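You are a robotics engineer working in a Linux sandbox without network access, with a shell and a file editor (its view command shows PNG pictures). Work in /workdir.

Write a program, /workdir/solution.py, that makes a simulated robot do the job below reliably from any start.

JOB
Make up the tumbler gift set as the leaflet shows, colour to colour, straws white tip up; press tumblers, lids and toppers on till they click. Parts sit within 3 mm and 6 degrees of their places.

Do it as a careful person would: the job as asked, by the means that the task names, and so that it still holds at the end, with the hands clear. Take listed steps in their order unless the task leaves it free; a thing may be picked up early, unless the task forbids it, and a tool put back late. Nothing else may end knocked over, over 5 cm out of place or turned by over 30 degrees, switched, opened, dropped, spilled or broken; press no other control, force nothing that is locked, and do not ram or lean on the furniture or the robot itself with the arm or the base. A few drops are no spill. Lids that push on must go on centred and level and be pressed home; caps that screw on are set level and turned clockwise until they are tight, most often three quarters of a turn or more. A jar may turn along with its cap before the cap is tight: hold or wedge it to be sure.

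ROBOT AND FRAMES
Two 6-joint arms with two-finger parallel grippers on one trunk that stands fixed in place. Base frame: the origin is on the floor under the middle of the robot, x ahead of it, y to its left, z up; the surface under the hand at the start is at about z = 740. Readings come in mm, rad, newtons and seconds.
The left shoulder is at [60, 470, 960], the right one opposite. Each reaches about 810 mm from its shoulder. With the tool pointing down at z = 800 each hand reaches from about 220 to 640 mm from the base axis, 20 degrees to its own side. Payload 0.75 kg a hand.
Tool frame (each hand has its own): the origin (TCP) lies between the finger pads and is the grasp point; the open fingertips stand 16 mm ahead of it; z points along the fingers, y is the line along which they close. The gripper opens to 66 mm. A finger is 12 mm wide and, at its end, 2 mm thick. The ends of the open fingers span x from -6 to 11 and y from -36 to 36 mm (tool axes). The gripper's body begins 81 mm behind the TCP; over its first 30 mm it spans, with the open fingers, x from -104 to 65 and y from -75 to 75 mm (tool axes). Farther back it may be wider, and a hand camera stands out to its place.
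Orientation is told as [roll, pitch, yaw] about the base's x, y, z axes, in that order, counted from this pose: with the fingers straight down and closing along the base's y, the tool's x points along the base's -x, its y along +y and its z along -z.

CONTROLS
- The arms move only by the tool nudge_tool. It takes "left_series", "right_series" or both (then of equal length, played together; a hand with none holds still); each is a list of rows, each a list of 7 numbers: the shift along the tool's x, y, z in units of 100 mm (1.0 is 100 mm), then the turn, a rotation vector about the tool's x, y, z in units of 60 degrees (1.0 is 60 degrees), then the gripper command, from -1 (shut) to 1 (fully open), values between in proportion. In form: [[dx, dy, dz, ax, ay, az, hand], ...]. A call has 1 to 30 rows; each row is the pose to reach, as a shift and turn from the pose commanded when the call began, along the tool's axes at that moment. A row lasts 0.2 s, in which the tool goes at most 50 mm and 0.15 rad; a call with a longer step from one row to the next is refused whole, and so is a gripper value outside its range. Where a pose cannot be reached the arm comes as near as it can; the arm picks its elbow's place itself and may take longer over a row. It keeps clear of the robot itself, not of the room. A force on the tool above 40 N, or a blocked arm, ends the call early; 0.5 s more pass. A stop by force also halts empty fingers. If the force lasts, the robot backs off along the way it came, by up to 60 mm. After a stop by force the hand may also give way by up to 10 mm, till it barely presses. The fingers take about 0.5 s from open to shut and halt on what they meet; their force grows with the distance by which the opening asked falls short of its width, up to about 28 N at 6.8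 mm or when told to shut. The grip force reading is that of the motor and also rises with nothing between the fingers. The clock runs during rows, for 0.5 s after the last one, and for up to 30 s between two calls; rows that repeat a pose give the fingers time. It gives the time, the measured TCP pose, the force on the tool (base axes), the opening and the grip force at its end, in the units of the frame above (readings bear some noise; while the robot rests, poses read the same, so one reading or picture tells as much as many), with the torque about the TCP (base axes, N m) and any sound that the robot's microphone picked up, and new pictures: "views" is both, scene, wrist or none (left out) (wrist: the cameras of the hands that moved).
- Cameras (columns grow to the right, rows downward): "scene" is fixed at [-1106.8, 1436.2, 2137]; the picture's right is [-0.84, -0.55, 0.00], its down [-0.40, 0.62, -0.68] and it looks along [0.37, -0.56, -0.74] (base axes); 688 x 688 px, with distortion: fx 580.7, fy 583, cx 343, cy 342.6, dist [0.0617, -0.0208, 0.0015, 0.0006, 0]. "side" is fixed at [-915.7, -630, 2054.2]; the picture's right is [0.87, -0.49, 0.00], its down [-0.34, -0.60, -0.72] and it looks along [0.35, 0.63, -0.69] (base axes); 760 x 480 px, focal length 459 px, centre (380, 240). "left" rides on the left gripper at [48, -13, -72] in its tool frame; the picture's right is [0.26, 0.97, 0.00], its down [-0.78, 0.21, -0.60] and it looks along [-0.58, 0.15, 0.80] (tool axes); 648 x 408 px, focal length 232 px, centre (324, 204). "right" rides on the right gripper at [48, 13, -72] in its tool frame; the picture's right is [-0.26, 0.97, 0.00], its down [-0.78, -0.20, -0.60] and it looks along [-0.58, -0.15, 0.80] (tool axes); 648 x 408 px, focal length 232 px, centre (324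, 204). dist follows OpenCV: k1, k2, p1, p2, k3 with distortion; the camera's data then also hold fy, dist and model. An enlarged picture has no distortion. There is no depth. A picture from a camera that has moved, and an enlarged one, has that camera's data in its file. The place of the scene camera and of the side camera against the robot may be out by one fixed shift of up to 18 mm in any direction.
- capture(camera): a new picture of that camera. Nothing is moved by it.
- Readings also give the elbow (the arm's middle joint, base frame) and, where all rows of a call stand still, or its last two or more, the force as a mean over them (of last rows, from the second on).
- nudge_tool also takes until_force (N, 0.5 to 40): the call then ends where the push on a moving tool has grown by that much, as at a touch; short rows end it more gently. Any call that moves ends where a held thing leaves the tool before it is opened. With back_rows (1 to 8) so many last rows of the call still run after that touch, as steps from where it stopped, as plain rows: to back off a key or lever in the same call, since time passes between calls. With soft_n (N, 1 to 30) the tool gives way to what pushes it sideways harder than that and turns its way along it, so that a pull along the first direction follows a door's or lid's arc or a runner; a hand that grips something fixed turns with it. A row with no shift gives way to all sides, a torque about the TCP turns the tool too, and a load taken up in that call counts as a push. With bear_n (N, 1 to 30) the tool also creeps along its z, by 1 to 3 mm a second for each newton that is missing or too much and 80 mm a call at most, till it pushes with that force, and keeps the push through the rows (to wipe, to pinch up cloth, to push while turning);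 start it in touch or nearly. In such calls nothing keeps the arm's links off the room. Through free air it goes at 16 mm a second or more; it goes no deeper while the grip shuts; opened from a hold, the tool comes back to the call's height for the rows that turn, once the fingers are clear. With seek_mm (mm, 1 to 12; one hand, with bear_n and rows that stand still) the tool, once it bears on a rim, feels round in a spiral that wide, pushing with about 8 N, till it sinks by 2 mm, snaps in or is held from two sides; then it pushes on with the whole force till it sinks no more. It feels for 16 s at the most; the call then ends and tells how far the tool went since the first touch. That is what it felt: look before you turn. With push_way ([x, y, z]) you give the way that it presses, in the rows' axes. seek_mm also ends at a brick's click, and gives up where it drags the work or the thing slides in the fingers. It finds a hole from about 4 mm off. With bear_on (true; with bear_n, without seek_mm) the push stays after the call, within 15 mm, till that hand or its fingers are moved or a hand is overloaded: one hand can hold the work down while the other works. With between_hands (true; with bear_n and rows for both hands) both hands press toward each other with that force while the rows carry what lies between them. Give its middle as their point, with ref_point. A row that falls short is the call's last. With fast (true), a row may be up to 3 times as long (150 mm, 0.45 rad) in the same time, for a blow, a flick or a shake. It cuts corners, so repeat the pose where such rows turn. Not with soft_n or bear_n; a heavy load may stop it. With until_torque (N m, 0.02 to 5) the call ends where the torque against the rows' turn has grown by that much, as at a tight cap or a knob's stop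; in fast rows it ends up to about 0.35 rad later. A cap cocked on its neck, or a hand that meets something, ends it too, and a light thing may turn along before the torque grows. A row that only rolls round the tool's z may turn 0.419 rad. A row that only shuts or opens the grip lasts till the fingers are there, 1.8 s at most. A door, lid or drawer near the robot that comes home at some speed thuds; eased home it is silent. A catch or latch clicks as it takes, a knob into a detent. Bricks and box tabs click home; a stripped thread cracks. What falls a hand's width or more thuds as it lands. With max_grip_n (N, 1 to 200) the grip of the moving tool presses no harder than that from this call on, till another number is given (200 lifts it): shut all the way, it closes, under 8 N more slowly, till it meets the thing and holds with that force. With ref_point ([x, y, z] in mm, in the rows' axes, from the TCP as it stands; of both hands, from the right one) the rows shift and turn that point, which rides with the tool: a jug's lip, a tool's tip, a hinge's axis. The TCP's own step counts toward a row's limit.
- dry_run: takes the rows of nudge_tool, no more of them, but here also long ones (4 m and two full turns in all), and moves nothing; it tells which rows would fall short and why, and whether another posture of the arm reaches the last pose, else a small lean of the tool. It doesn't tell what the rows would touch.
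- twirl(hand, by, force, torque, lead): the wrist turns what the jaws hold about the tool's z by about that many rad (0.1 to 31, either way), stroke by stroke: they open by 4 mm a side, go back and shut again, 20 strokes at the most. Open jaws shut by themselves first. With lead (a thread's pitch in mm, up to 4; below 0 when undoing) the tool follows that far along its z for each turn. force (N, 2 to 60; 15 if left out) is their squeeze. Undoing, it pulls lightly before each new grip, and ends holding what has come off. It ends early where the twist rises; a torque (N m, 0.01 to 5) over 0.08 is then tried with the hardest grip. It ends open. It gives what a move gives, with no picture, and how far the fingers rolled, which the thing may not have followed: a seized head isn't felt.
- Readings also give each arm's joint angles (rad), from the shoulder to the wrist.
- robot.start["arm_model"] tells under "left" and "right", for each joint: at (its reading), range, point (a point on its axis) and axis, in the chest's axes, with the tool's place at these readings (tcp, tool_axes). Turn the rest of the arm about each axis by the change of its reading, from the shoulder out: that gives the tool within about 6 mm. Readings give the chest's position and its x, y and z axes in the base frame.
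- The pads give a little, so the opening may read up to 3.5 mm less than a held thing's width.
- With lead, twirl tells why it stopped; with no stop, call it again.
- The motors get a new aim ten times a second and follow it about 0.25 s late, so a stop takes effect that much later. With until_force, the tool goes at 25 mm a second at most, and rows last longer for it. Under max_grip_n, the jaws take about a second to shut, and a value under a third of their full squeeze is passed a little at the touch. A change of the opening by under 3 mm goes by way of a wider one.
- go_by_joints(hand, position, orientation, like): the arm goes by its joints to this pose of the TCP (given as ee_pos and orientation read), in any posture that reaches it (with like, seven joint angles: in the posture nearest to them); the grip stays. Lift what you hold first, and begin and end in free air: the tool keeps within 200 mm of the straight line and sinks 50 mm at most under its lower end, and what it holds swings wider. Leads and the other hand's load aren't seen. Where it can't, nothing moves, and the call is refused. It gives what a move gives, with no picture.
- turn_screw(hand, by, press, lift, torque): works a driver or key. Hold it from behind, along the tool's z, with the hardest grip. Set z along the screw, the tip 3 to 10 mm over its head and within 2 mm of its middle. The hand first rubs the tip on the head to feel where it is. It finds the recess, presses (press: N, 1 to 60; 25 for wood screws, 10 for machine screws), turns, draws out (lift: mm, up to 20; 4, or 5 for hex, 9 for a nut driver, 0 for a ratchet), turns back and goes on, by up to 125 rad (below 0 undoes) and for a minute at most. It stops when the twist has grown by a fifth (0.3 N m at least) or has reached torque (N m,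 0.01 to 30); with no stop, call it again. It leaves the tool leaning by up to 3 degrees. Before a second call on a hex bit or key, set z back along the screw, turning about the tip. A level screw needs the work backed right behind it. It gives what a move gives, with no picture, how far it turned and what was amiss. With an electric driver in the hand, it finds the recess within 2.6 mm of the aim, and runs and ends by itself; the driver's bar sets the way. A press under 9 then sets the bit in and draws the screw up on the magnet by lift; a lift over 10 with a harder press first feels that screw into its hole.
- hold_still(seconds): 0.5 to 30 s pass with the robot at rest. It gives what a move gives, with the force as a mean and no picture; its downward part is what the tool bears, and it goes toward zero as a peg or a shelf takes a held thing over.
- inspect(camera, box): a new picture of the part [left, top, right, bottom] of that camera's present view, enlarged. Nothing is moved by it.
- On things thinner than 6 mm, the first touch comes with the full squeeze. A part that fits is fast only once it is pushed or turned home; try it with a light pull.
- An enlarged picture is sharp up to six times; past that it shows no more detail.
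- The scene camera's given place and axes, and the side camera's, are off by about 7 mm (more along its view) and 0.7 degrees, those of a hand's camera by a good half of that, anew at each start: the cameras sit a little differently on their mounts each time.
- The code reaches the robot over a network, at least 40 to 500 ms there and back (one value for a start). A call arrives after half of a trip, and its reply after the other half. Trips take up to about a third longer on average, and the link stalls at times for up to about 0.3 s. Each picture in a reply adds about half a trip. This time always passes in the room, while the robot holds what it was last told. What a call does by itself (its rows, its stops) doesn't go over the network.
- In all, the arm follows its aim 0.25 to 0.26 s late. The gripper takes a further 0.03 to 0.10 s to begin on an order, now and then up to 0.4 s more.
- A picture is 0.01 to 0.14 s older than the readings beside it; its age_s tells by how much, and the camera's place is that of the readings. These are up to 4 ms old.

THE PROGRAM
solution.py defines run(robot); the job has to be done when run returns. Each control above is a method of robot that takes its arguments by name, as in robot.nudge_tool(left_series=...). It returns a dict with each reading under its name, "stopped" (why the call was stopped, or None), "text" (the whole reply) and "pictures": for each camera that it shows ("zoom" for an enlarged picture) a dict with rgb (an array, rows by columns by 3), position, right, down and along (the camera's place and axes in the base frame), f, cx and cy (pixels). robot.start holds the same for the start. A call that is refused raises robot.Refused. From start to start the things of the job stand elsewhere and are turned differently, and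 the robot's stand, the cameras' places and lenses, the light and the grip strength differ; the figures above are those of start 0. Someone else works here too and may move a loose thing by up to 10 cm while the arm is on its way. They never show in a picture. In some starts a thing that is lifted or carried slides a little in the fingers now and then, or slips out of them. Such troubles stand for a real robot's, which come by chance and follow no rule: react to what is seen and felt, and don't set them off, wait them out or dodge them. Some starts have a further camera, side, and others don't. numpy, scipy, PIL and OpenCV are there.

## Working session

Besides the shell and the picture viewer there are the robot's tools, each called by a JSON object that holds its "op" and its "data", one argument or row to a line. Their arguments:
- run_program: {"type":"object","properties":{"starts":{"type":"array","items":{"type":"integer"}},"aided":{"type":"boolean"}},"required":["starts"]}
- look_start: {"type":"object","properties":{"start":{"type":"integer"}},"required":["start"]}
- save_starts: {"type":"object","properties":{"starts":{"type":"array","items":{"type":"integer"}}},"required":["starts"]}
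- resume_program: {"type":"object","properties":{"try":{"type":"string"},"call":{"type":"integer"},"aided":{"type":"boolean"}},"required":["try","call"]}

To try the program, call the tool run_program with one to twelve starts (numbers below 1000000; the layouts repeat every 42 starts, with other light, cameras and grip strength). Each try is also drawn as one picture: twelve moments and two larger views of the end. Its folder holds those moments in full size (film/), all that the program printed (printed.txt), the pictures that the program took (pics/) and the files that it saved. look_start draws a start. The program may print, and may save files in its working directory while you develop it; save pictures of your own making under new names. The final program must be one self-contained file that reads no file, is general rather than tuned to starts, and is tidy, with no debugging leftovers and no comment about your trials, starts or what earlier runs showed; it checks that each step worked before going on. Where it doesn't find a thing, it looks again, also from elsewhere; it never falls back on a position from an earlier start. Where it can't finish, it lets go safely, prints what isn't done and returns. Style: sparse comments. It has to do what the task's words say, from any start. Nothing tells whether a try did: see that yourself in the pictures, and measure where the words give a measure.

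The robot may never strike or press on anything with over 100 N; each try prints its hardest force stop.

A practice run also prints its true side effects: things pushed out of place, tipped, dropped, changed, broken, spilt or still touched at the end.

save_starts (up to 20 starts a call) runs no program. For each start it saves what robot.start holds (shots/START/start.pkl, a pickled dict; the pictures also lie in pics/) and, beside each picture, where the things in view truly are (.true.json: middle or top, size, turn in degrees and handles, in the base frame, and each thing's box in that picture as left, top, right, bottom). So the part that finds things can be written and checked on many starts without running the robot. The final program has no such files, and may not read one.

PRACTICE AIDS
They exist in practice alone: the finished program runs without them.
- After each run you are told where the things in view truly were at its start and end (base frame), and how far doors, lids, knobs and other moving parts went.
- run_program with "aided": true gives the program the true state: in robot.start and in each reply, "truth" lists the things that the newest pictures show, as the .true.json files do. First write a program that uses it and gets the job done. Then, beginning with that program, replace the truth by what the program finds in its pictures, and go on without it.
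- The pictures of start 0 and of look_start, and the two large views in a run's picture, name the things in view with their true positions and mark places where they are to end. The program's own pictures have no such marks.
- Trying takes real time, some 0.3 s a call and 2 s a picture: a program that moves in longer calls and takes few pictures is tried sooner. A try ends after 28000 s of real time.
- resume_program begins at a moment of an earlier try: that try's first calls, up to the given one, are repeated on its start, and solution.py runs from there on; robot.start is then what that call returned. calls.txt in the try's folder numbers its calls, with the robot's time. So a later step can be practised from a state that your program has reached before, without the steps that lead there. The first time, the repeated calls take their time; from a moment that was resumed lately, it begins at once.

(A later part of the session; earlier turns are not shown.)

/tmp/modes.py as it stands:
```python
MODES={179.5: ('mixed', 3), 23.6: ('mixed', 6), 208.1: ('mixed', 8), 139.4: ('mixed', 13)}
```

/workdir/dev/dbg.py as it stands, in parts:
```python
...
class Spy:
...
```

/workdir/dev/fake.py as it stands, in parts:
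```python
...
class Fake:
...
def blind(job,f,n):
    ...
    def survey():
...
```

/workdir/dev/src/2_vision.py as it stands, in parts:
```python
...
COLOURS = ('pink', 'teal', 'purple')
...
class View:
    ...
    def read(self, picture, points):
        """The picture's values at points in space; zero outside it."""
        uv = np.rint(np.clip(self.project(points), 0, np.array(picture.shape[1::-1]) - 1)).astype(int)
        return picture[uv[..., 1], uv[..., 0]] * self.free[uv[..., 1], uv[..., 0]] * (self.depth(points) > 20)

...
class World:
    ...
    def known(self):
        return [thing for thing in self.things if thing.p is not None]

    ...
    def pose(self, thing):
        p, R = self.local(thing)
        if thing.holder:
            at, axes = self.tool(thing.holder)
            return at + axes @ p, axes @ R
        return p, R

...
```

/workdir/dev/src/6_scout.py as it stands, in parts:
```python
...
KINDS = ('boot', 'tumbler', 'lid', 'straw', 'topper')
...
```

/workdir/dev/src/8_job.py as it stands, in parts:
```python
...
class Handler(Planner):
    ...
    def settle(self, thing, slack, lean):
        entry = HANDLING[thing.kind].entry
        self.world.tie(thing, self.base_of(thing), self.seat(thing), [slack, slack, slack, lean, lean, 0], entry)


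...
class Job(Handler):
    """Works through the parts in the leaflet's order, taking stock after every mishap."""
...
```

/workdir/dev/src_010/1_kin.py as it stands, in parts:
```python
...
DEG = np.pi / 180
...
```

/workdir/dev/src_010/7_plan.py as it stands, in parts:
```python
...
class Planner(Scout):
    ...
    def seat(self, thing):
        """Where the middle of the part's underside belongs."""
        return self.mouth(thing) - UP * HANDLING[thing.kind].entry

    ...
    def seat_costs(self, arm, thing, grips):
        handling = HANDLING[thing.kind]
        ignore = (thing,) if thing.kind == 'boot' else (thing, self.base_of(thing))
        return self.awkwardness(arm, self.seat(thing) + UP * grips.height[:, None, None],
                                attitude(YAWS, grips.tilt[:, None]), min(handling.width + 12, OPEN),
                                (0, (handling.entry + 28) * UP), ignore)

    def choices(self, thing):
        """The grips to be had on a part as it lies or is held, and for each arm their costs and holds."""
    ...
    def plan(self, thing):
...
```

```bash
cd /workdir; cat dev/src/8_job*
```

```text
# ---------------------------------------------------------------- handling a part


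class Astray(Mishap):
    def __init__(self, thing):
        super().__init__(f'the {thing} is not where it was')
        self.thing = thing


def about(point, reach):
    return [point + [x, y, 0] for x, y in ((reach, 0), (-reach, 0), (0, reach), (0, -reach))]


class Handler(Planner):
    """Takes, passes on, puts on and lets go of parts, checking each move by eye."""

    def span(self, thing, low, high, margin):
        ends = [self.world.point(thing, z) for z in (max(low, 0), min(high, thing.height))]
        across = self.world.pose(thing)[1][:, :2].T * (thing.radius + margin)
        return [end + way * side for end in ends for side in across for way in (1, -1)]

    def servo(self, arm, goal, tolerance, tries=3):
        """Correct the hand until the readings put the grasp point at the goal."""
        for _ in range(tries):
            point, R = goal()
            miss = self.grip_pose(arm)[0] - point
            DBG.note('  servo', miss)  #D
            if norm(miss * [1, 1, 0.5]) < tolerance:
                break
            self.line(arm, point, R)

    def take(self, hold, thing):
        """Close in on a part, watching it, and grip it."""
        world, arm, handling = self.world, hold.arm, HANDLING[thing.kind]
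        standing = world.stands(thing)
        way = -hold.R[:, 2] if thing.holder else unit(UP - hold.R[:, 1] * hold.R[2, 1])
        tips = (finger_points(handling.berth) - GRIP) @ hold.R.T + world.point(thing, hold.height)
        off = np.clip((world.solid(thing) @ way).max() - (tips @ way).min() + 5, 15, 70)

        def goal(distance):
            point, axis, jaws = world.point(thing, hold.height), world.pose(thing)[1][:, 2], hold.R[:, 1]
            skew = axis @ jaws
            R = swing(jaws, unit(jaws - axis * skew * (abs(skew) > 3 * DEG))) @ hold.R
            floor = 0 if thing.holder else world.solid(thing)[:, 2].min()
            return point + UP * rise(point, R, handling.berth, floor) + distance * way, R

        def sight(spread, lean):
            if not thing.holder:
                world.loosen(thing, [spread, spread, 0.2 * spread, lean, lean, 1.5 * lean], hold.height)
            subjects = self.span(thing, (hold.height - 50) * standing, thing.height, 8 + 2 * spread)
            if not matches(self.look(arm, [thing], subjects)[thing]):
                raise Astray(thing)

        thing.tried.append(hold)
        arm.jaws = handling.berth
        self.travel(arm, self.reading_for(arm, *goal(off + 28)))
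        sight(3.0, 3.0 if thing.kind in ('lid', 'topper') else 0.7)
        self.retreats[arm] = goal(off + 20)[0]
        self.line(arm, *goal(off))
        sight(0.7, 0.3)
        self.servo(arm, lambda: goal(off), (handling.berth - handling.width) / 4.5)
        self.line(arm, *goal(0), step=7)
        sight(0.7, 0.3)
        self.servo(arm, lambda: goal(0), 1.6, 2)
        self.driver.grip(arm, 0, 5)
        DBG.note('  gap', arm.gap, DBG.force(arm))  #D
        if not -5 < arm.gap - handling.width < 3:
            raise Mishap(f'the jaws missed the {thing}')
        at, axes = world.tool(arm)
        point, R = axes.T @ (world.point(thing, hold.height) - at), axes.T @ world.pose(thing)[1]
        R = swing(R[:, 2], unit(R[:, 2] * [1, 0, 1])) @ R
        spread = [1.2, 0.5, 1.2, 1.2, 2.5, 1.2]
        world.put(thing, point * [1, 0, 1] - R[:, 2] * hold.height, R, spread, arm, hold.height)
        thing.grasped, arm.payload = hold.height, handling.mass
        thing.tried.pop()

    def check_hold(self, thing):
        if thing.holder.gap < HANDLING[thing.kind].width - 5:
            raise Mishap(f'the {thing} has slipped out')

    def pick(self, hold, thing):
        arm = hold.arm
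        lift = 48 if thing.kind == 'straw' and self.world.stands(thing) else 28
        self.park(self.other(arm))
        self.take(hold, thing)
        self.driver.clicked = False
        point, R = self.grip_pose(arm)
        self.retreats[arm] = point + UP * lift
        self.line(arm, point + UP * lift, R, free=False)
        self.check_hold(thing)
        self.look(arm, [thing])

    def over(self, thing, foot, yaw):
        """The grasp point and tool axes that stand the held part upright on `foot`."""
        p, axes = self.world.local(thing)
        R = attitude(yaw, self.grip_of(thing).tilt[0])
        R = swing(R @ axes[:, 2], UP) @ R
        return foot + R @ (GRIP - p), R

    def release(self, thing):
        arm, (p, R) = thing.holder, self.world.pose(thing)
        self.driver.grip(arm, HANDLING[thing.kind].width + 16)
        self.world.put(thing, p, R, [1.5, 1.5, 2.0, 1.0, 1.0, 0])
        arm.payload = 0.0
        point, axes = self.grip_pose(arm)
        self.retreats[arm] = np.r_[point[:2], self.world.solid(thing)[:, 2].max() + 32]
        self.regain(arm)
        self.line(arm, self.retreats[arm], axes, free=False)

    def set_down(self, thing, spot):
        world, arm = self.world, thing.holder
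        yaw = YAWS[self.ground_costs(arm, thing, self.grip_of(thing), spot).argmin()]
        self.park(self.other(arm))
        self.travel(arm, self.reading_for(arm, *self.over(thing, spot + 36 * UP, yaw)))
        self.check_hold(thing)
        world.loosen(thing, [1.0, 0.2, 1.0, 0.4, 1.5, 0.4], thing.grasped)
        self.look(arm, [thing])
        self.retreats[arm] = self.grip_pose(arm)[0]
        self.line(arm, *self.over(thing, spot - 2 * UP, yaw), step=6, free=False)
        self.release(thing)
        world.put(thing, np.r_[world.pose(thing)[0][:2], spot[2]], np.eye(3), [2, 2, 2, 1, 1, 0])
        if not matches(self.look(arm, [thing])[thing]):
            raise Astray(thing)

    def put_aside(self, thing):
        """Let go of a part that cannot go on now: stand it on free ground, or else lower it as it is held."""
        arm, grip, here = thing.holder, self.grip_of(thing), self.world.pose(thing)[0]
        spots = self.free_spots(thing, lambda spots: norm(spots - (here + shoulder(arm.side)) / 2) / 100, 6)
        places = [self.world.pose(socket)[0] for socket in self.sockets.values()
                  if socket.p is not None and socket.colour == thing.colour] if thing.kind == 'straw' else spots
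        for spot in places:
            if np.isfinite(self.ground_costs(arm, thing, grip, spot).min()):
                return self.set_down(thing, spot)
        for spot in spots[:1]:
            R = attitude(bearing(spot - shoulder(arm.side)), wrapped(grip.tilt[0], 90 * DEG))
            point = spot + UP * (3 - ((self.hull(arm) - GRIP) @ R[2]).min())
            self.travel(arm, self.reading_for(arm, point + 40 * UP, R))
            self.line(arm, point, R, step=6, free=False)
        self.release(thing)
        self.world.forget(thing)

    def hand_over(self, thing, meeting, hold):
        giver, handling = thing.holder, HANDLING[thing.kind]
        self.park(hold.arm)
        self.travel(giver, self.reading_for(giver, *meeting))
        self.check_hold(thing)
        self.world.loosen(thing, [1, 0.3, 1, 0.5, 3, 0.5], thing.grasped)
        self.look(giver, [thing])
        self.take(hold, thing)
        del self.retreats[hold.arm]
        point, R = self.grip_pose(giver)
        self.retreats[giver] = point - 70 * R[:, 2]
        giver.payload = 0.0
        self.driver.grip(giver, handling.berth + 6)
        self.line(giver, self.retreats[giver], R, free=False)
        self.check_hold(thing)
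        self.look(hold.arm, [thing])

    def observe(self, thing, avoid):
        """Bring the free arm's camera to where it best sees how the held part stands over its base."""
        observer, base, point = self.other(thing.holder), self.base_of(thing), self.mouth(thing) + 8 * UP
        heading = self.world.doubt(thing, base, point)[1]
        slope = (38 if thing.kind in ('boot', 'tumbler') else 28) * DEG
        cost, q = self.vantage(observer, point, sideways(heading, slope, avoid), (thing, base))
        DBG.note(f'  observe cost {cost:.1f} doubt {self.world.doubt(thing, base, point)[0]:.1f} at {heading / DEG:.0f}')  #D
        if q is not None:
            avoid.append(bearing(point - self.world.camera(observer, q)[0]))
            if abs(q - observer.q).max() > 0.05:
                self.travel(observer, q)

    def watchers(self, arm):
        return [each for each in (arm, self.other(arm)) if each not in self.parked]

    def sight(self, thing):
        """See the held part and its base with both cameras; tell whether all that was seen fitted."""
        base, mouth = self.base_of(thing), self.mouth(thing)
        self.check_hold(thing)
        subjects = self.span(thing, 0, 50 if thing.kind == 'straw' else thing.height, 6)
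        subjects += about(mouth, max(thing.radius, base.radius) + 8) + about(mouth - 35 * UP, 8)
        fits = [self.look(arm, [base, thing], subjects) for arm in self.watchers(thing.holder)]
        for each in (base, thing):
            seen = [fit[each] for fit in fits if fit[each].seen >= 15]
            if seen and not any(map(matches, seen)):
                raise Astray(each)
        return all(map(matches, fits[-1].values()))

    def unsettle(self, thing, spread):
        """What a part goes onto may have shifted a little."""
        below = [self.parts[kind, thing.colour] for kind in KINDS[:KINDS.index(thing.kind)]]
        self.world.jostle(below or [self.stand], spread)
        self.world.loosen(self.base_of(thing), np.array([0.3, 0.3, 0.1, 0.15, 0.15, 0.3]) * spread)
        if thing.kind == 'topper':
            self.world.loosen(below[-1], [0, 0, 0, spread, spread, 0], 120)

    def insert(self, thing):
        """Line the held part up over its base with both cameras, and put it on."""
        world, arm, handling, base = self.world, thing.holder, HANDLING[thing.kind], self.base_of(thing)
        yaw = YAWS[self.seat_costs(arm, thing, self.grip_of(thing)).argmin()]

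        def goal(lift):
            return self.over(thing, self.mouth(thing) + UP * lift, yaw)

        def line_up():
            self.bound_for = {arm: [self.reading_for(arm, *goal(-share * handling.entry)) for share in (0.5, 1)]}
            try:
                for _ in range(3):
                    self.observe(thing, thing.vantages)
                    if self.sight(thing) and world.doubt(thing, base, self.mouth(thing))[0] < 0.85:
                        break
            finally:
                self.bound_for = {}

        self.park(self.other(arm))
        self.travel(arm, self.reading_for(arm, *goal(26)))
        self.retreats[arm] = goal(26)[0]
        self.check_hold(thing)
        for attempt in range(3):
            world.loosen(thing, np.array([1.0, 0.2, 1.0, 0.4, 1.5, 0.4]) * (1 + thing.counts['mishaps'] / 2), thing.grasped)
            self.unsettle(thing, 0.8)
            if attempt:
                self.line(arm, *goal(16), step=7, free=False)
            self.look(arm, [base, thing])
            if attempt != 1:
                line_up()
            self.line(arm, *goal(9), step=7)
            self.sight(thing)
            self.line(arm, *goal(3.5), step=5)
            self.servo(arm, lambda: goal(3.5), 1.1, 4)
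            DBG.state(self, thing, 'above')  #D
            point, R = goal(-5.5)
            self.line(arm, point, R, step=4, free=False)
            DBG.state(self, thing, 'in')  #D
            if self.driver.clicked or self.grip_pose(arm)[0][2] - point[2] < 3.2:
                return self.send_home(thing, yaw)
        raise Mishap(f'the {thing} does not go in')

    def send_home(self, thing, yaw):
        """Lower a part that has entered, press it until it clicks, and let go of it centred."""
        arm, handling = thing.holder, HANDLING[thing.kind]
        if not self.driver.clicked:
            point, R = self.over(thing, self.seat(thing) - 1.5 * UP, yaw)
            self.line(arm, point, R, step=5 if handling.entry < 50 else 12, free=False)
            DBG.state(self, thing, 'down')  #D
        if handling.press and not self.driver.clicked:
            thing.counts['pushes'] += 1
            self.driver.push(arm, handling.press * np.array([0.6, 1, 1.5]))
            DBG.state(self, thing, 'pressed')  #D
        if handling.press:
            level = self.grip_pose(arm)[0][2] + 0.3
            point, R = self.over(thing, self.centre(thing), yaw)
            self.line(arm, np.r_[point[:2], level], R, free=False)
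        self.release(thing)
        self.unsettle(thing, 0.8)
        self.settle(thing, 2.0, 2.5)
        subjects = self.span(thing, handling.entry, thing.height, 10) + about(self.mouth(thing) - 30 * UP, 10)
        fits = [self.look(each, [self.base_of(thing), thing], subjects)[thing] for each in self.watchers(arm)]
        DBG.state(self, thing, 'left')  #D
        if not any(map(matches, fits)):
            raise Astray(thing)

    def reseat(self, thing):
        """Take hold of a part that is on its base but not right, and send it home again."""
        grips = grips_on(thing)
        costs = {arm: self.seat_costs(arm, thing, grips) + grip_cost(thing, grips)[:, None] for arm in self.arms}
        arm = min(self.arms, key=lambda arm: costs[arm].min())
        i, k = np.unravel_index(costs[arm].argmin(), costs[arm].shape)
        thing.counts['reseats'] += 1
        self.park(self.other(arm))
        self.take(Hold(arm, grips.height[i], attitude(YAWS[k], grips.tilt[i])), thing)
        self.send_home(thing, YAWS[k])

    def centre(self, thing):
        """The part's seat, or for a topper where that is when its straw stands upright."""
        seat = self.seat(thing)
        return np.r_[self.mouth(self.base_of(thing))[:2], seat[2]] if thing.kind == 'topper' else seat

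    def settle(self, thing, slack, lean):
        entry = HANDLING[thing.kind].entry
        self.world.tie(thing, self.base_of(thing), self.seat(thing), [slack, slack, slack, lean, lean, 0], entry)


# ---------------------------------------------------------------- the job


class Job(Handler):
    """Works through the parts in the leaflet's order, taking stock after every mishap."""

    def __init__(self, robot):
        super().__init__(robot)
        self.upset = self.suspect = False

    def misfit(self, thing):
        """How far a part is beside and above its seat, and how far it leans."""
        p, R = self.world.pose(thing)
        high = p[2] - self.seat(thing)[2]
        off = p + R[:, 2] * max(HANDLING[thing.kind].entry - high, 0) - self.mouth(thing)
        return norm(off[:2]), high, np.arccos(np.clip(R[2, 2], -1, 1)) / DEG

    def entered(self, thing):
        aside, high, lean = self.misfit(thing)
        if self.driver.clicked:
            return aside < 15 and abs(high) < 15 and lean < 30
        return aside < 3.5 and -5 < high < HANDLING[thing.kind].entry - 2 and lean < 12

    def is_home(self, thing):
        aside, high, lean = self.misfit(thing)
        DBG.note(f'home? {thing} aside {aside:.1f} high {high:.1f} lean {lean:.1f}', self.driver.clicked, self.world.point(thing, thing.height / 2) - self.centre(thing))  #D
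        if self.driver.clicked:
            off = self.world.point(thing, thing.height / 2) - self.centre(thing)
            return thing.kind != 'topper' or norm(off[:2]) < 1.9 or thing.counts['reseats'] > 1
        if HANDLING[thing.kind].press:
            return thing.counts['pushes'] > 1 and aside < 2 and high < 1.2 and lean < 3
        return aside < 2.5 and high < 2.8 and (lean < 4.5 or thing.kind == 'straw')

    def locate(self, thing):
        """Find a part again: on its base if it was last there, else on the bench."""
        middle = self.seat(thing) + UP * thing.height / 2
        if thing.last is not None and norm((thing.last - middle)[:2]) < 25:
            top = middle + UP * max(thing.height / 2 - 40, 0)
            views = self.circle(top, 230, surround(top, thing.radius + 45))
            self.unsettle(thing, 1.5)
            self.revisit(views, 4)
            self.adopt(thing, views, [(1, middle + lift * UP, UP) for lift in (0, 8)])
            DBG.located(self, thing)  #D
        if thing.p is None:
            self.search(thing)

    def step(self, thing):
        """Take a part one step nearer to its place."""
        if thing.p is None:
            return self.locate(thing)
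        if not thing.holder and self.entered(thing):
            if self.is_home(thing):
                return self.accept(thing)
            if self.driver.clicked or thing.kind == 'straw' or thing.counts['pushes'] < 2 and thing.kind != 'boot':
                return self.reseat(thing)
        plan = self.plan(thing)
        DBG.plan(self, thing, plan)  #D
        if not thing.holder:
            self.pick(plan.hold, thing)
        elif plan.taker:
            thing.counts['regrips'] += 1
            self.hand_over(thing, plan.meeting, plan.taker)
        elif plan.spot is not None:
            thing.counts['regrips'] += 1
            self.set_down(thing, plan.spot)
        else:
            self.insert(thing)

    def accept(self, thing):
        if thing.kind not in ('straw', 'topper'):
            self.settle(thing, 0.6 if thing.kind == 'boot' else 0.3, 0.3)
        thing.seated = True

    def review(self):
        """Look the stand and all that is on it over from several sides, and give up what is not there."""
        world, stand = self.world, self.stand
        seated = [thing for thing in self.parts.values() if thing.seated]
        points = np.vstack([world.solid(thing) for thing in [stand] + seated])
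        views = self.circle((points.min(0) + points.max(0)) / 2, 340, points)

        def verdict(thing):
            fits = []
            for view in views:
                world.drift(view.arm, view.q, 400)
                fits.append(world.fit(view, thing))
            DBG.note(f'  review {thing}', [f'{f.seen} {f.share:.2f} {f.surprise:.0f}' for f in fits])  #D
            return 'there' if any(map(matches, fits)) else 'gone' if any(fit.seen >= 15 for fit in fits) else 'hidden'

        world.jostle([stand] + seated, 2.0)
        verdicts = {thing: verdict(thing) for thing in [stand] + seated}
        if verdicts[stand] == 'gone' and 'there' not in verdicts.values():
            return self.follow_stand(seated)
        for thing in seated:
            if not (thing.kind == 'boot' or self.base_of(thing).seated) or verdicts[thing] == 'gone':
                print(f'the {thing} is not seen in its place')
                world.forget(thing)

    def follow_stand(self, seated):
        """Find the stand anew, and what was on it with it."""
        tops = max([TABLE + 30] + [self.world.solid(thing)[:, 2].max() for thing in seated])
        before = self.stand.p, self.stand.R
        for thing in [self.stand] + seated:
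            self.world.forget(thing)
        try:
            self.search(self.stand, tops)
        finally:
            if self.stand.p is None:
                self.stand.p, self.stand.R = before
            for thing in seated:
                self.settle(thing, 1.0, 1.0)
                thing.seated = True

    def take_stock(self):
        """After a mishap: open the hands that hold nothing loose, and draw them back."""
        for arm in sorted(self.arms, key=lambda arm: self.held(arm) is not None):
            thing = self.held(arm)
            if thing and arm.gap < HANDLING[thing.kind].width - 5:
                DBG.note(f'dropped {thing}', self.world.pose(thing)[0])  #D
                self.world.forget(thing)
                arm.payload = 0.0
            elif thing and thing.clicked:
                self.release(thing)
            if not self.held(arm) and arm.jaws < arm.gap + 3:
                self.driver.grip(arm, arm.gap + 16)
            self.regain(arm)
            if arm in self.retreats:
                self.line(arm, self.retreats.pop(arm), self.grip_pose(arm)[1], free=False)

    def next_part(self):
        for kind in KINDS:
            things = [thing for colour in COLOURS for thing in [self.parts[kind, colour]]
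                      if not thing.seated and (kind == 'boot' or self.base_of(thing).seated)
                      and thing.counts['steps'] < 30 and thing.counts['mishaps'] < 7]
            if things:
                return max(things, key=lambda thing: (
                    thing.counts['steps'], min(norm(self.seat(thing) - shoulder(side)) for side in (-1, 1))))

    def attempt(self, action, thing=None):
        """Run an action, after putting right what the last one left; tell whether it went through."""
        try:
            if self.upset:
                self.upset = False
                self.take_stock()
            for arm in self.arms:
                if self.held(arm) not in (None, thing):
                    self.put_aside(self.held(arm))
            if self.suspect:
                self.suspect = False
                self.review()
            else:
                action()
            return True
        except (Mishap, ValueError) as mishap:
            print(mishap)
            DBG.mishap(thing, mishap)  #D
            self.upset = True
            if isinstance(mishap, Astray) and not mishap.thing.holder:
                self.suspect = mishap.thing.seated or mishap.thing is self.stand
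                if not self.suspect:
                    self.world.forget(mishap.thing)
            return False

    def assemble(self):
        for _ in range(2):
            if self.stand.p is None:
                self.attempt(self.survey)
        for _ in range(2 * (self.stand.p is not None)):
            while thing := self.next_part():
                self.driver.clicked = thing.clicked
                thing.counts['steps'] += 1
                thing.counts['mishaps'] += not self.attempt(lambda: self.step(thing), thing)
                thing.clicked = self.driver.clicked
            if self.attempt(self.review) and not self.next_part():
                break
        for arm in self.arms * 2:
            self.attempt(lambda: self.park(arm))
```

```bash
cd /workdir; cat dev/src/6_scout* dev/fake.py; cat dev/build.sh dev/m1.py dev/m2.py dev/modes.py
```

```text
# ---------------------------------------------------------------- looking for the parts

KINDS = ('boot', 'tumbler', 'lid', 'straw', 'topper')

# Where the survey looks: x, y outward from the middle of the bench, heading outward and slope.
MIDDLE = 70.0
SURVEY = ((620, 30, -20, 65), (390, 0, -30, 65), (400, 130, 0, 50), (380, 380, 45, 50), (390, 260, -15, 65),
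          (620, 270, -8, 65), (560, 330, 0, 50), (620, 510, 8, 65), (390, 510, 10, 65), (400, 400, -35, 50))


def overhead(heading, slope, distance):
    return lambda h, s, reach, gaze: ((wrapped(h - heading) / 0.35) ** 2 + ((s - slope) / 0.16) ** 2
                                      + ((reach - distance) / 60) ** 2 + ((gaze - 0.3) / 0.1) ** 2)


def sideways(heading, slope, avoid):
    return lambda h, s, reach, gaze: (7 * np.cos(h - heading) ** 2 + ((s - slope) / 0.2) ** 2
                                      + ((reach - 210) / 80) ** 2 + ((gaze - 0.5) / 0.25) ** 2
                                      + sum(3 * ramp(abs(wrapped(h - old)), 0.6, 0.15) for old in avoid))


class Scout(Pilot):
    """Finds the stand and the parts, at the start and whenever one is not where it was."""

    def __init__(self, robot):
        super().__init__(robot)
        self.stand = self.world.add('stand', COLOURS)
        self.parts = {(kind, colour): self.world.add(kind, colour) for kind in KINDS for colour in COLOURS}
        self.sockets = {colour: self.world.add('socket', colour) for colour in COLOURS}
        self.first_views, self.first_scene = [], []

    def glance(self, arm, point, wish, subjects=()):
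        """A picture of a point, if the arm is free and can get one."""
        if self.held(arm):
            return []
        self.park(self.other(arm))
        q = self.vantage(arm, point, wish)[1]
        if q is None:
            return []
        arm.jaws = OPEN
        self.travel(arm, q)
        view = self.picture(arm, subjects)
        DBG.look(self, view, [])  #D
        return [view]

    def sweep(self, turn=0.0):
        views = []
        for arm in self.arms:
            for x, y, heading, slope in SURVEY:
                wish = overhead(-arm.side * (heading + turn) * DEG, slope * DEG, 370 + 4 * (65 - slope))
                views += self.glance(arm, np.array([x, MIDDLE - arm.side * y, TABLE]), wish)
        return views

    def revisit(self, views, count):
        """Fit what is known to earlier pictures, then place their cameras by the result."""
        for view in views:
            self.world.drift(view.arm, view.q, 400)
            self.world.aim(view)
            self.align(view, count)
        for view in views:
            self.world.drift(view.arm, view.q, 4000)
            self.world.aim(view)

    def place_stand(self, views):
        world, stand = self.world, self.stand
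        sightings = [find_stand(view) for view in views]
        order = np.argsort([-sighting[0] for sighting in sightings])
        score, colours, middle, yaw = sightings[order[0]]
        if score > 0.4:
            stand.colour, stand.pieces = colours, pieces_of('stand', colours)
            world.put(stand, np.r_[middle[:2], TABLE], spin(2, yaw), [30, 30, 0.1, 0.05, 0.05, 6])
            self.revisit([views[i] for i in order], 1)

    def identify(self, views, things, sure=0.3):
        """Place the things that the pictures show standing, the clearest first; return the doubtful ones."""
        world, doubtful = self.world, {}
        for least in (0.52, sure, sure):
            solids = self.solids()
            for thing in [thing for thing in things if thing.p is None]:
                field = votes(views, thing.kind, thing.colour, solids)
                for other in world.known():
                    if not other.holder and other.kind != 'socket':
                        field[norm((GROUND - world.pose(other)[0])[..., :2]) < 0.8 * (other.radius + thing.radius)] = 0
                score, spot = doubtful[thing] = peaks(field, 1)[0]
                if score > (least if thing.kind == 'tumbler' else least + 0.1):
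                    DBG.note(f'  found {thing} {score:.2f}', spot)  #D
                    world.put(thing, spot, np.eye(3), [4, 4, 2, 1, 1, 0])
                    if thing.kind == 'straw':
                        world.tie(self.sockets[thing.colour], thing, spot, [0.5, 0.5, 0.5, 0, 0, 0])
        self.revisit(views, 8)
        return {thing: spot for thing, (score, spot) in doubtful.items() if thing.p is None and score > 0.1}

    def solids(self, margin=0.0):
        return [self.world.solid(thing, margin) for thing in self.world.known() if not thing.holder]

    def circle(self, point, distance=380.0, subjects=()):
        """Pictures of a point from several sides."""
        free = sorted((arm for arm in self.arms if not self.held(arm)), key=lambda arm: norm(point - shoulder(arm.side)))
        sides = [(arm, turn) for arm in free[:1] for turn in (-65, 0, 65)]
        sides += [(arm, 0) for arm in free[1:] if norm(point - shoulder(arm.side)) < 560 + distance]
        slope = (55 if point[2] < TABLE + 100 else 35) * DEG
        return [view for arm, turn in sides for view in self.glance(
            arm, point, overhead(bearing(point - shoulder(arm.side)) + turn * DEG, slope, distance), subjects)]

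    def survey(self):
        world, things = self.world, list(self.parts.values())
        for arm in self.arms:
            world.find_mount(world.view(arm, self.robot.start['pictures'][arm.name]))
            self.driver.jump(arm, self.raised(arm, arm.q, CRUISE))
        views = []
        for turn in (0, 30):
            views += self.sweep(turn)
            if self.stand.p is None:
                self.place_stand(views)
            if self.stand.p is None:
                continue
            for thing, spot in self.identify(views, things).items():
                closer = self.circle(spot)
                self.revisit(closer, 4)
                self.identify(closer, [thing], 0.22)
            if all(thing.p is not None for thing in things):
                break
        if self.stand.p is None:
            raise Mishap('the gift stand was not found')
        self.terrain = Terrain.carved(views, self.solids(4))
        self.first_views, self.first_scene = views, world.scene()

    def sightings(self, thing, views, near):
        """Where the pictures show a part's colour that was not there at first, the likeliest place first."""
        traces, voxels = Traces(thing, views, near, self.world.scene()), Terrain.VOXELS[:, :, :40] - [48, 0, 0]
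        share = traces.share(voxels, 5)
        shown = (share > 0.6) & (np.minimum(*(norm((voxels - shoulder(side))[..., :2]) for side in (-1, 1))) < 740)
        if any(other is thing for other, *_ in self.first_scene):
            shown[shown] = Traces(thing, self.first_views, near, self.first_scene).share(voxels[shown], 7) < 0.6
        resting = [blob for blob in blobs(voxels, share * shown) if self.clearance(blob).min() < 10 + thing.radius]
        found = [(rating - min(norm((middle - near)[:2]) / 2000, 0.2), middle, axis)
                 for blob in resting[:4] for rating, middle, axis in traces.poses(blob)[:1]]
        DBG.note('  sightings', *[f'{r:.2f} {m} {a}' for r, m, a in found])  #D
        return [(middle, axis) for rating, middle, axis in sorted(found, key=lambda pose: -pose[0]) if rating > 0.33]

    def adopt(self, thing, views, poses):
        """Give a part whichever of these poses its outline fits best, if any."""
        world = self.world
        x, P, best = world.x, world.P, (0, None)
        for rating, middle, axis in poses:
            world.x, world.P = x.copy(), P.copy()
            world.put(thing, middle - axis * thing.height / 2, frame(axis), [3, 3, 3] + [min(8, 300 / thing.height)] * 3,
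                      pivot=thing.height / 2)
            fits = []
            for view in views * 2:
                world.drift(view.arm, view.q, 400)
                fits.append(world.fit(view, thing))
            merit = sum(fit.seen * max(2 * fit.share - 1, -0.3) for fit in fits[len(views):])
            merit += 12 * axis[2] - 10 * max(TABLE - 5 - world.solid(thing)[:, 2].min(), 0)
            if thing.kind == 'boot':
                merit += 30 * sum(openness(view, *world.pose(thing)) for view in views)
            DBG.note(f'  pose {rating:.2f} merit {merit:.0f}', world.point(thing, thing.height / 2), world.pose(thing)[1][:, 2], [f'{f.seen} {f.share:.2f}' for f in fits[len(views):]])  #D
            if merit > best[0] and sum(map(matches, fits[len(views):])) > 1:
                best = merit, (world.x, world.P, thing.p, thing.R)
        world.x, world.P, thing.p, thing.R = best[1] or (x, P, None, None)

    def scrutinise(self, thing, views, middle, axis):
        """Take close pictures of a sighting and settle from them how the part lies."""
        ends = middle + np.outer([-0.5, 0.5], axis) * thing.height
        closer = self.circle(middle, 200 + thing.height / 2, surround(ends, thing.radius + 20))
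        self.revisit(closer, 3)
        around = middle + np.outer(np.linspace(-0.2, 0.2, 9), axis) * thing.height
        self.adopt(thing, closer, Traces(thing, closer + views, middle, self.world.scene()).poses(around))

    def search(self, thing, top=0.0):
        """Look for a thing about where it was, then all over the bench."""
        near = self.world.pose(self.stand)[0] if thing.last is None else np.r_[thing.last[:2], TABLE]
        self.cautions = [Block(*near[:2], max(top, TRAY_FLOOR + thing.height) + 30, 150)]
        try:
            for pictures in (lambda: self.circle(near), self.sweep):
                views = pictures()
                self.revisit(views, 4)
                if views and thing is self.stand:
                    self.place_stand(views)
                elif views:
                    for rank, (middle, axis) in enumerate(self.sightings(thing, views, near)[:2]):
                        thing.last = thing.last if rank else middle
                        if thing.p is None:
                            self.scrutinise(thing, views, middle, axis)
                if thing.p is not None:
                    DBG.located(self, thing)  #D
                    return
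        finally:
            self.cautions = []
        raise Mishap(f'the {thing} was not found')
import os; os.environ["OFFLINE"]="1"
exec(open("/workdir/dev/lib.py").read())
exec(open('/workdir/dev/dbg.py').read())
class Fake:
    class Refused(Exception): pass
    def __init__(s,n):
        s.start=pickle.load(open(f'/workdir/shots/{n}/start.pkl','rb')); s.start['truth']=list(truth(n).values()); s.t=0; s.n=0
        s.q={h:np.array(s.start[h+'_joint angles'])[[0,1,3,4,5,6]] for h in('left','right')}; s.gap={'left':66,'right':66}; s.width=0
    def reply(s):
        o=dict(stopped=None,text='',time_s=s.t,pictures={}); s.n+=1
        for h,sd in(('left',-1),('right',1)):
            q=s.q[h]+GIVE*gravity(sd,s.q[h]); c=forward(sd,q)
            o.update({h+'_ee_pos':c.p,h+'_orientation':Rotation.from_matrix(c.R@DOWN).as_euler('xyz'),h+'_joint angles':np.insert(q,2,0),h+'_finger_gap':s.gap[h],h+'_wrist_force':[0,0,0],h+'_torque':[0,0,0],h+'_gripper_force':0})
        return o
    def nudge_tool(s,**k):
        for h,sd in(('left',-1),('right',1)):
            if h+'_series' in k:
                r=np.array(k[h+'_series']); assert len(r)<=30 and np.isfinite(r).all(); c=forward(sd,s.q[h]); z=np.vstack([np.zeros(7),r])
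                assert norm(np.diff(z[:,:3],axis=0)).max()<=.5; Rs=rotation(z[:,3:6]*60*DEG); assert norm(rotvec(np.swapaxes(Rs[:-1],1,2)@Rs[1:])).max()<=.15
                q=inverse(sd,c.p+r[:,:3]@c.R.T*100,c.R@Rs[1:]); assert np.isfinite(q).all()
                if q[:,4].min()<.15 or q[:,1].max()>1.22 or abs(q[:,[3,5]]).max()>3.05: print('LIMIT',q.min(0),q.max(0))
                s.q[h]=q[-1]; s.t+=.2*len(r)+.5; g=33*(r[-1,6]+1); s.gap[h]=g if g>1 else s.width
        return s.reply()
    def go_by_joints(s,hand,position,orientation,like): s.q[hand]=np.array(like)[[0,1,3,4,5,6]]; return s.reply()
STICK[:]=0; STICK_PER_LOAD[:]=0

def blind(job,f,n):
    def look(arm,things,subjects=(),others=3):
        f.n+=1; f.t+=.3
        if things and things[-1].kind in HANDLING and things[-1].holder is not arm and (not things[-1].holder or len(things)==1): f.width=HANDLING[things[-1].kind].width
        return {t:Fit(50,1,0) for t in things}
    def survey():
        T=truth(n); w=job.world
        for arm in job.arms: job.driver.jump(arm, job.raised(arm, arm.q, CRUISE))
        job.terrain.bare[:]=True
        for t in [job.stand,*job.parts.values()]:
            w.put(t,*tpose(t,T),[.1]*6)
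            if os.environ.get('FALL') and t.kind!='stand':
                rng=np.random.default_rng(n*100+t.slot.start); p=w.pose(t)[0]; a=spin(2,rng.uniform(0,7))[:,0]
                if t.kind in('boot','lid') or rng.random()<.15 and t.kind!='straw': w.put(t,p+UP*t.height,frame(-UP),[.1]*6)
                else:
                    sp=job.free_spots(t,lambda S:norm(S-[rng.uniform(300,600),rng.uniform(-250,400),740])/30,1)[0] if t.kind=='straw' else p
                    w.put(t,sp+UP*t.radius-a*t.height/2,frame(a),[.1]*6)
            if t.kind=='straw': w.put(job.sockets[t.colour],*tpose(t,T),[.1]*6)
        if os.path.exists(f'/tmp/terrain{n}.pkl'): job.terrain=pickle.load(open(f'/tmp/terrain{n}.pkl','rb'))
        else:
            S=Terrain.SPOTS; c=np.mean([tpose(job.parts['straw',k],T)[0] for k in COLOURS],0); x=S[...,0]-c[0]-40; y=S[...,1]-c[1]-326
            h=np.where((x>150)&(x<290)&(abs(y)<200),np.clip(TABLE+(x-150)*4,0,TABLE+250),TABLE+2)
            for cy in(-250,270): h=np.where((abs(x+20)<150)&(abs(y-cy)<105)&((abs(x+20)>138)|(abs(y-cy)>93)),TABLE+8,h)
            h=np.where((x>30)&(y>440),TABLE+200,h); h=np.where((x>30)&(y<-500),TABLE+180,h); job.terrain=Terrain(h,h<TABLE+3)
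    def push(arm,forces): job.driver.clicked=True
    job.look=look; job.survey=survey; job.driver.push=push; job.review=lambda:None; job.world.doubt=lambda t,b,p:(.3,bearing(job.world.tool(t.holder)[1][:,1])+np.pi/2); DBG.state=lambda *a:None
if __name__=='__main__':
  for n in map(int,sys.argv[1:]):
    t0=time.time(); print('== start',n); f=Fake(n); job=Job(Spy(f)); blind(job,f,n); job.assemble()
    print('END',n,f.n,round(f.t),round(time.time()-t0),[str(t) for t in job.parts.values() if not t.seated])
#!/bin/bash
cd /workdir; cat dev/src/*.py dev/dbg.py $@ > solution.py; python3 -c "import ast;ast.parse(open('solution.py').read())"
def run(robot):
    import traceback
    job=Job(Spy(robot))
    try:
        job.assemble()
    except Exception: traceback.print_exc(); DBG.note(traceback.format_exc())
    finally:
        print('not done:',[str(t) for t in job.parts.values() if not t.seated]); DBG.save()
def drop_test(job,spy,mode,seed):
    rng=np.random.default_rng(seed); done=set(); order=list(rng.permutation(COLOURS)); travel,follow=job.travel,job.driver.follow
    def next_part():
        if len(DBG.log)>640: return None
        for c in order:
            for k in KINDS:
                t=job.parts[k,c]
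                if t.seated and k=='topper': return None
                if t.seated: continue
                if t.counts['steps']<20 and t.counts['mishaps']<4: return t
                break
    def let_go(arm):
        job.driver.grip(arm,0,4); job.driver.call('hold_still',seconds=2); raise Mishap('test drop')
    def mytravel(arm,q):
        t=job.held(arm)
        if not t or (t if mode=='mixed' else t.kind) in done: return travel(arm,q)
        done.add(t); done.add(t.kind); w=job.world
        if mode=='mixed' and (len(DBG.log)>1000 or rng.random()>dict(boot=.2,tumbler=.3,lid=.25,straw=.4,topper=.4)[t.kind]): return travel(arm,q)
        if mode=='flip' and t.kind!='straw' or mode=='mixed' and t.kind in('boot','lid') and rng.random()<.4:
            spot=job.free_spots(t,lambda S:norm(S-[400,-arm.side*rng.uniform(150,300),740])/60,1)[0]; ax=(ATTITUDES@w.local(t)[1][:,2])[:,2]
            for lo,hh in itertools.product((-.8,-.55,-.3),(70,95,120,150)):
              R=ATTITUDES[ax<lo]; pt=spot+UP*hh; c=job.awkwardness(arm,pt,R,60,(0,),[t])
              if c.min()<14:
                travel(arm,job.reading_for(arm,pt,R[c.argmin()])); DBG.note('dropped test flip',pt); job.driver.grip(arm,66,4); let_go(arm)
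        def myfollow(a,path,free=True):
            job.driver.follow=follow; k=max(3,int(len(path)*rng.uniform(.2,.95))); spy.open_last=3; DBG.note('dropped test',k,len(path),forward(a.side,path[k-3]).p)
            spy.open_last=0; k>25 and job.driver.play(a,a.aim_for(path[:k-20],0)); spy.open_last=3; job.driver.play(a,a.aim_for(path[k-20 if k>25 else 0:k],0)); let_go(a)
        job.driver.follow=myfollow; travel(arm,q)
    job.travel=mytravel
    if mode!='mixed': job.next_part=next_part
def scatter(job,spy,seed):
    rng=np.random.default_rng(seed); job.attempt(job.survey); w=job.world; job.sweep=lambda:[]
    order=[(k,c) for c in rng.permutation(COLOURS) for k in rng.permutation(KINDS)]
    def one(t):
        grips,options=job.choices(t); arm=min(job.arms,key=lambda a:(options[a][0]+grip_cost(t,grips)).min()); c=options[arm][0]+grip_cost(t,grips)
        if not np.isfinite(c.min()): return
        job.pick(options[arm][1][c.argmin()],t); done=False
        if t.kind in('boot','lid') and rng.random()<.7 or t.kind in ('topper','tumbler') and rng.random()<.3:
            spot=job.free_spots(t,lambda S:norm(S-[420,-arm.side*rng.uniform(100,400),740])/60,1)[0]; ax=(ATTITUDES@w.local(t)[1][:,2])[:,2]
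            for lo,hh in itertools.product((-.8,-.55,-.3),(70,95,120,150)):
                R=ATTITUDES[ax<lo]; pt=spot+UP*(hh+30*(t.kind=='tumbler')); c=job.awkwardness(arm,pt,R,60,(0,),[t])
                if c.min()<14:
                    job.travel(arm,job.reading_for(arm,pt,R[c.argmin()])); DBG.note('dropped test flip',pt); job.driver.grip(arm,66,4); done=True; break
        if not done:
            p,R=job.grip_pose(arm); goal=np.r_[w.pose(job.stand)[0][:2]*.6+p[:2]*.4,p[2]+rng.uniform(20,170)]; follow=job.driver.follow
            def myfollow(a,path,free=True):
                k=max(4,int(len(path)*rng.uniform(.3,.95))); k=min(k,28); spy.open_last=3; DBG.note('dropped test',k,len(path),forward(a.side,path[k-3]).p); job.driver.play(a,a.aim_for(path[:k],0))
            job.driver.follow=myfollow
            try: job.travel(arm,job.reading_for(arm,goal,R))
            finally: job.driver.follow=follow
        job.driver.grip(arm,0,4); job.driver.call('hold_still',seconds=2); raise Mishap('test drop')
    for k,c in order:
        t=job.parts[k,c]
        if len(DBG.log)>620: break
        if t.p is None: continue
        job.attempt(lambda:one(t),t); job.attempt(lambda:None,t)
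        if t.p is None: job.attempt(lambda:job.search(t),t)
def run(robot):
    import traceback
    spy=Spy(robot); job=Job(spy); mode,n=MODES.get(round(robot.start['left_ee_pos'][0]+robot.start['right_ee_pos'][1],1),('',0))
    if mode in('drop','flip','mixed'): drop_test(job,spy,mode,n)
    try:
        scatter(job,spy,n) if mode=='scatter' else job.assemble()
    except Exception: traceback.print_exc(); DBG.note(traceback.format_exc())
    finally:
        print(mode,'not done:',[str(t) for t in job.parts.values() if not t.seated]); DBG.save()
import sys,pickle
M={}
for a in sys.argv[1:]:
    n,m=a.split(':'); s=pickle.load(open(f'/workdir/shots/{n}/start.pkl','rb')); M[round(float(s['left_ee_pos'][0]+s['right_ee_pos'][1]),1)]=(m,int(n))
open('/tmp/modes.py','w').write(f'MODES={M!r}\n'); print(M)
```

```bash
cd /workdir; export OMP_NUM_THREADS=1 OPENBLAS_NUM_THREADS=1; time python3 dev/fake.py 8 | tail -40 | cut -c1-200; cat dev/lib.py | head -60; cat dev/dbg.py
```

```text
[199] MISHAP purple topper: the purple topper is out of reach
the purple topper is out of reach
[201] MISHAP purple topper: the purple topper is out of reach
the purple topper is out of reach
[203] MISHAP purple topper: the purple topper is out of reach
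[205] teal topper: left cost 1.0 tilt 20 yaw -10 h 17 axis z 1.00 None None
[205]   travel right lift 0 pull 0 spare 28 ends [51.1 60. ]
[206]   travel left lift 0 pull 80 spare 6 ends [29. 33.]
[208]   servo [-0.1  0.1 -0.2]
[209]   servo [-0.1  0.1 -0.2]
[210]   gap 23.0 ('F', [0, 0, 0], 0)
[211]   held cost 0.2 tilt 20 h 16 None None None
[211]   travel left lift 0 pull 80 spare 0 ends [16.8 26.1]
[212]   observe cost 5.2 doubt 0.3 at 140
[212]   travel right lift 0 pull 0 spare 36 ends [60. 60.]
[215]   servo [-0.  0. -0.]
[220] home? teal topper aside 0.0 high 0.0 lean 0.0 True [ 0.   0.  13.5]
[220] pink topper: right cost 2.0 tilt 10 yaw 20 h 16 axis z 1.00 [336.   0. 742.] None
[220]   travel left lift 0 pull 0 spare 5 ends [25.5 60. ]
[221]   travel right lift 0 pull 0 spare 9 ends [60. 33.]
[223]   servo [-0.1 -0.  -0.1]
[224]   servo [-0.1 -0.  -0.1]
[225]   gap 23.0 ('F', [0, 0, 0], 0)
[226]   held cost 2.0 tilt 10 h 16 [336.   0. 742.] None None
[226]   travel right lift 90 pull 0 spare 5 ends [22.9 33. ]
[231] pink topper: left cost 0.0 tilt 10 yaw -60 h 16 axis z 1.00 None None
[231]   travel right lift 0 pull 0 spare 0 ends [25.1 60. ]
[232]   travel left lift 60 pull 0 spare -1 ends [60. 33.]
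[234]   servo [-0.   0.1 -0.1]
[235]   servo [-0.   0.1 -0.1]
[236]   gap 23.0 ('F', [0, 0, 0], 0)
[237]   held cost 0.0 tilt 10 h 16 None None None
[237]   travel left lift 30 pull 80 spare 3 ends [24.9 26.1]
[238]   observe cost 5.6 doubt 0.3 at 150
[238]   travel right lift 0 pull 0 spare 36 ends [60. 60.]
[241]   servo [0. 0. 0.]
[246] home? pink topper aside 0.0 high 0.0 lean 0.0 True [ 0.   0.  13.5]
[246]   travel left lift 0 pull 0 spare 5 ends [26.2 60. ]
[247]   travel right lift 0 pull 0 spare 36 ends [60. 60.]
END 8 413 685 55 ['purple topper']
import glob,pickle,sys,json,os,time
if os.path.exists("/workdir/pics/m.png"): os.remove("/workdir/pics/m.png")
for _f in sorted(glob.glob('/workdir/dev/src/*.py')): exec(compile(open(_f).read(),_f,'exec'))
np.set_printoptions(linewidth=200,suppress=True,precision=2)
def truth(s):
    d={}
    for f in glob.glob(f'/workdir/shots/{s}/pics/*.true.json'):
        for t in json.load(open(f))['things']: d[t['name']]=t
    return d
def tname(t): return 'gift stand' if t.kind=='stand' else t.colour+' '+{'tumbler':'skinny tumbler','lid':'straw lid','topper':'straw topper'}.get(t.kind,t.kind)
def tpose(t,T):
    a=T[tname(t)]; p=np.r_[a['centre'][:2],a['foot_top_z'][0]]; R=spin(2,a['yaw']*DEG)
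    if t.kind=='stand': p=p+6*R[:,1]
    return p,R
def draw(w,v,things=None,k=1.5):
    im=cv2.resize(np.clip(v.image,0,255).astype(np.uint8),None,fx=k,fy=k,interpolation=cv2.INTER_CUBIC); w.aim(v)
    for t in (things or w.known()):
        for paint,X,N,ro in (w.outlines(v,t) if t else w.finger_outlines(v)):
            uv=v.project(X); n=unit((N@v.R)[:,:2]); sc=v.f/np.median(v.depth(X)); d,ok=v.edges(uv,n,paint,t and t.colour,2*max(1,sc/2.5),sc)
            for a,b,g in zip(uv,d,ok):
                c=(0,255,0) if g and abs(b)<max(.9,.3*sc*ro) else (255,255,0) if g else (255,0,0)
                cv2.circle(im,tuple(np.round(((a+.5)*k-.5)*8).astype(int)),8,c,-1,cv2.LINE_AA,3)
    m=cv2.resize(v.free,None,fx=k,fy=k)>.5
    cv2.drawContours(im,cv2.findContours(m.astype(np.uint8),cv2.RETR_LIST,cv2.CHAIN_APPROX_NONE)[0],-1,(0,120,255),1)
    return im[::-1,::-1,::-1].copy()
def sheet(ims,cols=2,out='/workdir/pics/m.png'):
    ims=ims+[np.zeros_like(ims[0])]*(-len(ims)%cols)
    cv2.imwrite(out,np.vstack([np.hstack(ims[i:i+cols]) for i in range(0,len(ims),cols)]))
import pickle, time, copy, os
np.set_printoptions(linewidth=200,suppress=True,precision=1)
class Debug:
    def __init__(s): s.looks=[]; s.servos=[]; s.log=[]; s.T={}; s.t0=time.time(); s.out=open('notes.txt','w') if os.environ.get('OFFLINE') is None else None
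    def note(s,*a):
        a=[x*1000 if isinstance(x,np.ndarray) and x.shape==(6,) else x for x in a]
        print(f'[{len(s.log)}]',*a,file=s.out,flush=True)
    def force(s,arm): return 'F',np.array(s.last[arm.name+'_wrist_force']).tolist(),s.last[arm.name+'_gripper_force']
    def servo(s,arm,before,path,way,commands,free):
        s.servos.append(dict(n=len(s.log),side=arm.side,before=before,path=path,way=way,cmd=commands,q=arm.q,trim=arm.trim.copy(),free=free,payload=arm.payload,F=s.last[arm.name+'_wrist_force'],tq=s.last[arm.name+'_torque']))
    def look(s,job,view,things):
        im,free=view.image,view.free; view.image=view.free=None; t=view.tints; view.tints={}
        s.looks.append((len(s.log),pickle.dumps(pack(job.world,view,things)))); view.image,view.free,view.tints=im,free,t
    def looked(s,job,view,fits):
        s.note('  look',view.arm.name[0],f'f{view.f:.0f}',' | '.join(f'{t} {f.seen} {f.share:.2f} {f.surprise:.0f}'+('' if matches(f) else ' !!') for t,f in fits.items()))
    def name(s,t): return 'gift stand' if t.kind=='stand' else t.colour+' '+{'tumbler':'skinny tumbler','lid':'straw lid','topper':'straw topper'}.get(t.kind,t.kind)
    def state(s,job,thing,tag):
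        w=job.world; msg=''
        if s.aided:
            job.driver.call('capture',camera=(thing.holder or s.arm).name); a=s.T.get(s.name(thing)); b=s.T.get(s.name(job.base_of(thing)))
            msg=f"TRUE {a['centre']} z{a['foot_top_z']} tilt {a['tilt']} base {b['centre']} z{b['foot_top_z']} t{b['tilt']}"
        s.arm=thing.holder or s.arm
        s.note(' ',tag,'est off',w.pose(thing)[0]-job.seat(thing),'lean',w.pose(thing)[1][:2,2]/DEG,'click' if job.driver.clicked else '',s.force(s.arm),s.arm.gap,msg)
    def plan(s,job,thing,plan):
        h=plan.hold
        if h:
            a=job.world.pose(thing)[1][:,2]
            s.note(f'{thing}: {h.arm.name} cost {plan.cost:.1f} tilt {np.arctan2(-a@h.R[:,0],-a@h.R[:,2])/DEG:.0f} yaw {bearing(h.R[:,1])/DEG-90:.0f} h {h.height:.0f} axis z {a[2]:.2f}',plan.spot,plan.meeting and plan.meeting[0])
        else:
            g=job.grip_of(thing); s.note(f'  held cost {plan.cost:.1f} tilt {g.tilt[0]/DEG:.0f} h {g.height[0]:.0f}',plan.spot,plan.meeting and plan.meeting[0],plan.taker and (plan.taker.height,plan.taker.R[:,2]))
    def located(s,job,thing):
        w=job.world; a=s.T.get(s.name(thing)) if s.aided else None
        s.note(f'located {thing}',*(['NOT'] if thing.p is None else [w.point(thing,thing.height/2),w.pose(thing)[1][:,2]*100]),a and f"TRUE {a['centre']} z{a['foot_top_z']} tilt {a['tilt']} yaw {a['yaw']}")
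    def mishap(s,thing,m):
        import traceback
        s.note(f'MISHAP {thing}: {m}'+('' if isinstance(m,Mishap) else traceback.format_exc()))
    def save(s):
        pickle.dump(dict(looks=s.looks,servos=s.servos,log=s.log),open('log.pkl','wb')); print('calls',len(s.log),'wall',round(time.time()-s.t0),'sim',s.last['time_s'])
def pack(w,view,things):
    ix=lambda a:None if a is None else w.arms.index(a)
    return dict(x=w.x,P=w.P,arms=[dict(name=a.name,side=a.side,q=a.q,gap=a.gap,balance=a.balance) for a in w.arms],arm=ix(view.arm),
        things=[(t.kind,t.colour,t.slot.start,t.p,t.R,ix(t.holder),t.seated) for t in w.things],grasped=[t.grasped for t in w.things],want=[w.things.index(t) for t in things])
DBG=Debug()
class Spy:
    open_last=0
    def __init__(s,robot):
        s.r=robot; s.start=robot.start; s.Refused=robot.Refused; DBG.aided='truth' in robot.start; s.seen(robot.start)
    def seen(s,o):
        if 'left_ee_pos' in o: DBG.last=o
        for t in o.get('truth') or []: DBG.T[t['name']]=t
    def __getattr__(s,name):
        def f(**k):
            if name=='nudge_tool' and s.open_last:
                for row in next(iter(k.values()))[-s.open_last:]: row[6]=1.0
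                s.open_last=0
            t=time.time(); o=getattr(s.r,name)(**k); s.seen(o); d=dict(o); d['wall']=time.time()-t
            d['pictures']={c:{a:b for a,b in p.items() if a!='rgb'} for c,p in o.get('pictures',{}).items()}; DBG.log.append((name,k,d))
            odd=[l for l in o['text'].split('\n') if 'cx and cy' not in l and l!='taken' and l and not l.startswith(('left','right','chest','inspect','nudge_tool time','go_by_joints time','capture','time_s'))]
            if odd or o['stopped']: DBG.note('   TEXT',o['stopped'],odd)
            return o
        return f
real	0m56.668s
user	0m55.396s
sys	0m0.347s
```

```bash
cd /workdir; export OMP_NUM_THREADS=1 OPENBLAS_NUM_THREADS=1; cat > /tmp/a.py <<'E'
import sys; sys.argv=['x']
exec(open('/workdir/dev/fake.py').read().split("if __name__")[0])
n=8; f=Fake(n); job=Job(Spy(f)); blind(job,f,n); job.survey()
for t in job.world.known(): print(t, job.world.pose(t)[0])
t=job.parts['topper','purple']
for k in KINDS[:4]:
    for c in COLOURS:
        x=job.parts[k,c]; job.settle(x,.1,.1); x.seated=True
print(job.seat(t))
g,o=job.choices(t)
print(g.tilt/DEG)
for a in job.arms: print(a.name,o[a][0],job.seat_costs(a,t,g).min(1))
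print(job.plan(t))
E
python3 /tmp/a.py
```

```text
stand [489.   94.8 740. ]
pink boot [357. 154. 740.]
teal boot [413. 345. 744.]
purple boot [362. 496. 740.]
pink tumbler [590. 224. 740.]
teal tumbler [325. 324. 744.]
purple tumbler [516. 415. 744.]
pink lid [351.  45. 740.]
teal lid [ 475. -367.  740.]
purple lid [ 428. -167.  744.]
pink straw [ 435. -226.  744.]
teal straw [ 530. -226.  744.]
purple straw [ 340. -226.  744.]
pink topper [ 630. -281.  740.]
teal topper [373. -40. 740.]
purple topper [581.  48. 740.]
pink socket [ 435. -226.  744.]
teal socket [ 530. -226.  744.]
purple socket [ 340. -226.  744.]
[486.    8.8 933. ]
[-70. -60. -50. -40. -30. -20. -10.   0.  10.  20.  30.  40.  50.  60.  70.]
left [inf inf inf inf inf inf inf inf inf inf inf inf inf inf inf] [1.5 1.5 1.5 1.6 2.1 5.2 inf inf inf inf 0.  0.  0.7 1.5 2. ]
right [inf inf inf inf inf inf inf inf inf inf inf inf inf inf inf] [1.6 1.5 1.5 1.8 2.5 inf inf inf inf inf 0.  0.  0.6 1.4 1.8]Traceback (most recent call last):
  File "/tmp/a.py", line 13, in <module>
    print(job.plan(t))
          ~~~~~~~~^^^
  File "/workdir/dev/src/7_plan.py", line 164, in plan
    raise Mishap(f'the {thing} is out of reach')
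Mishap: the purple topper is out of reach
```

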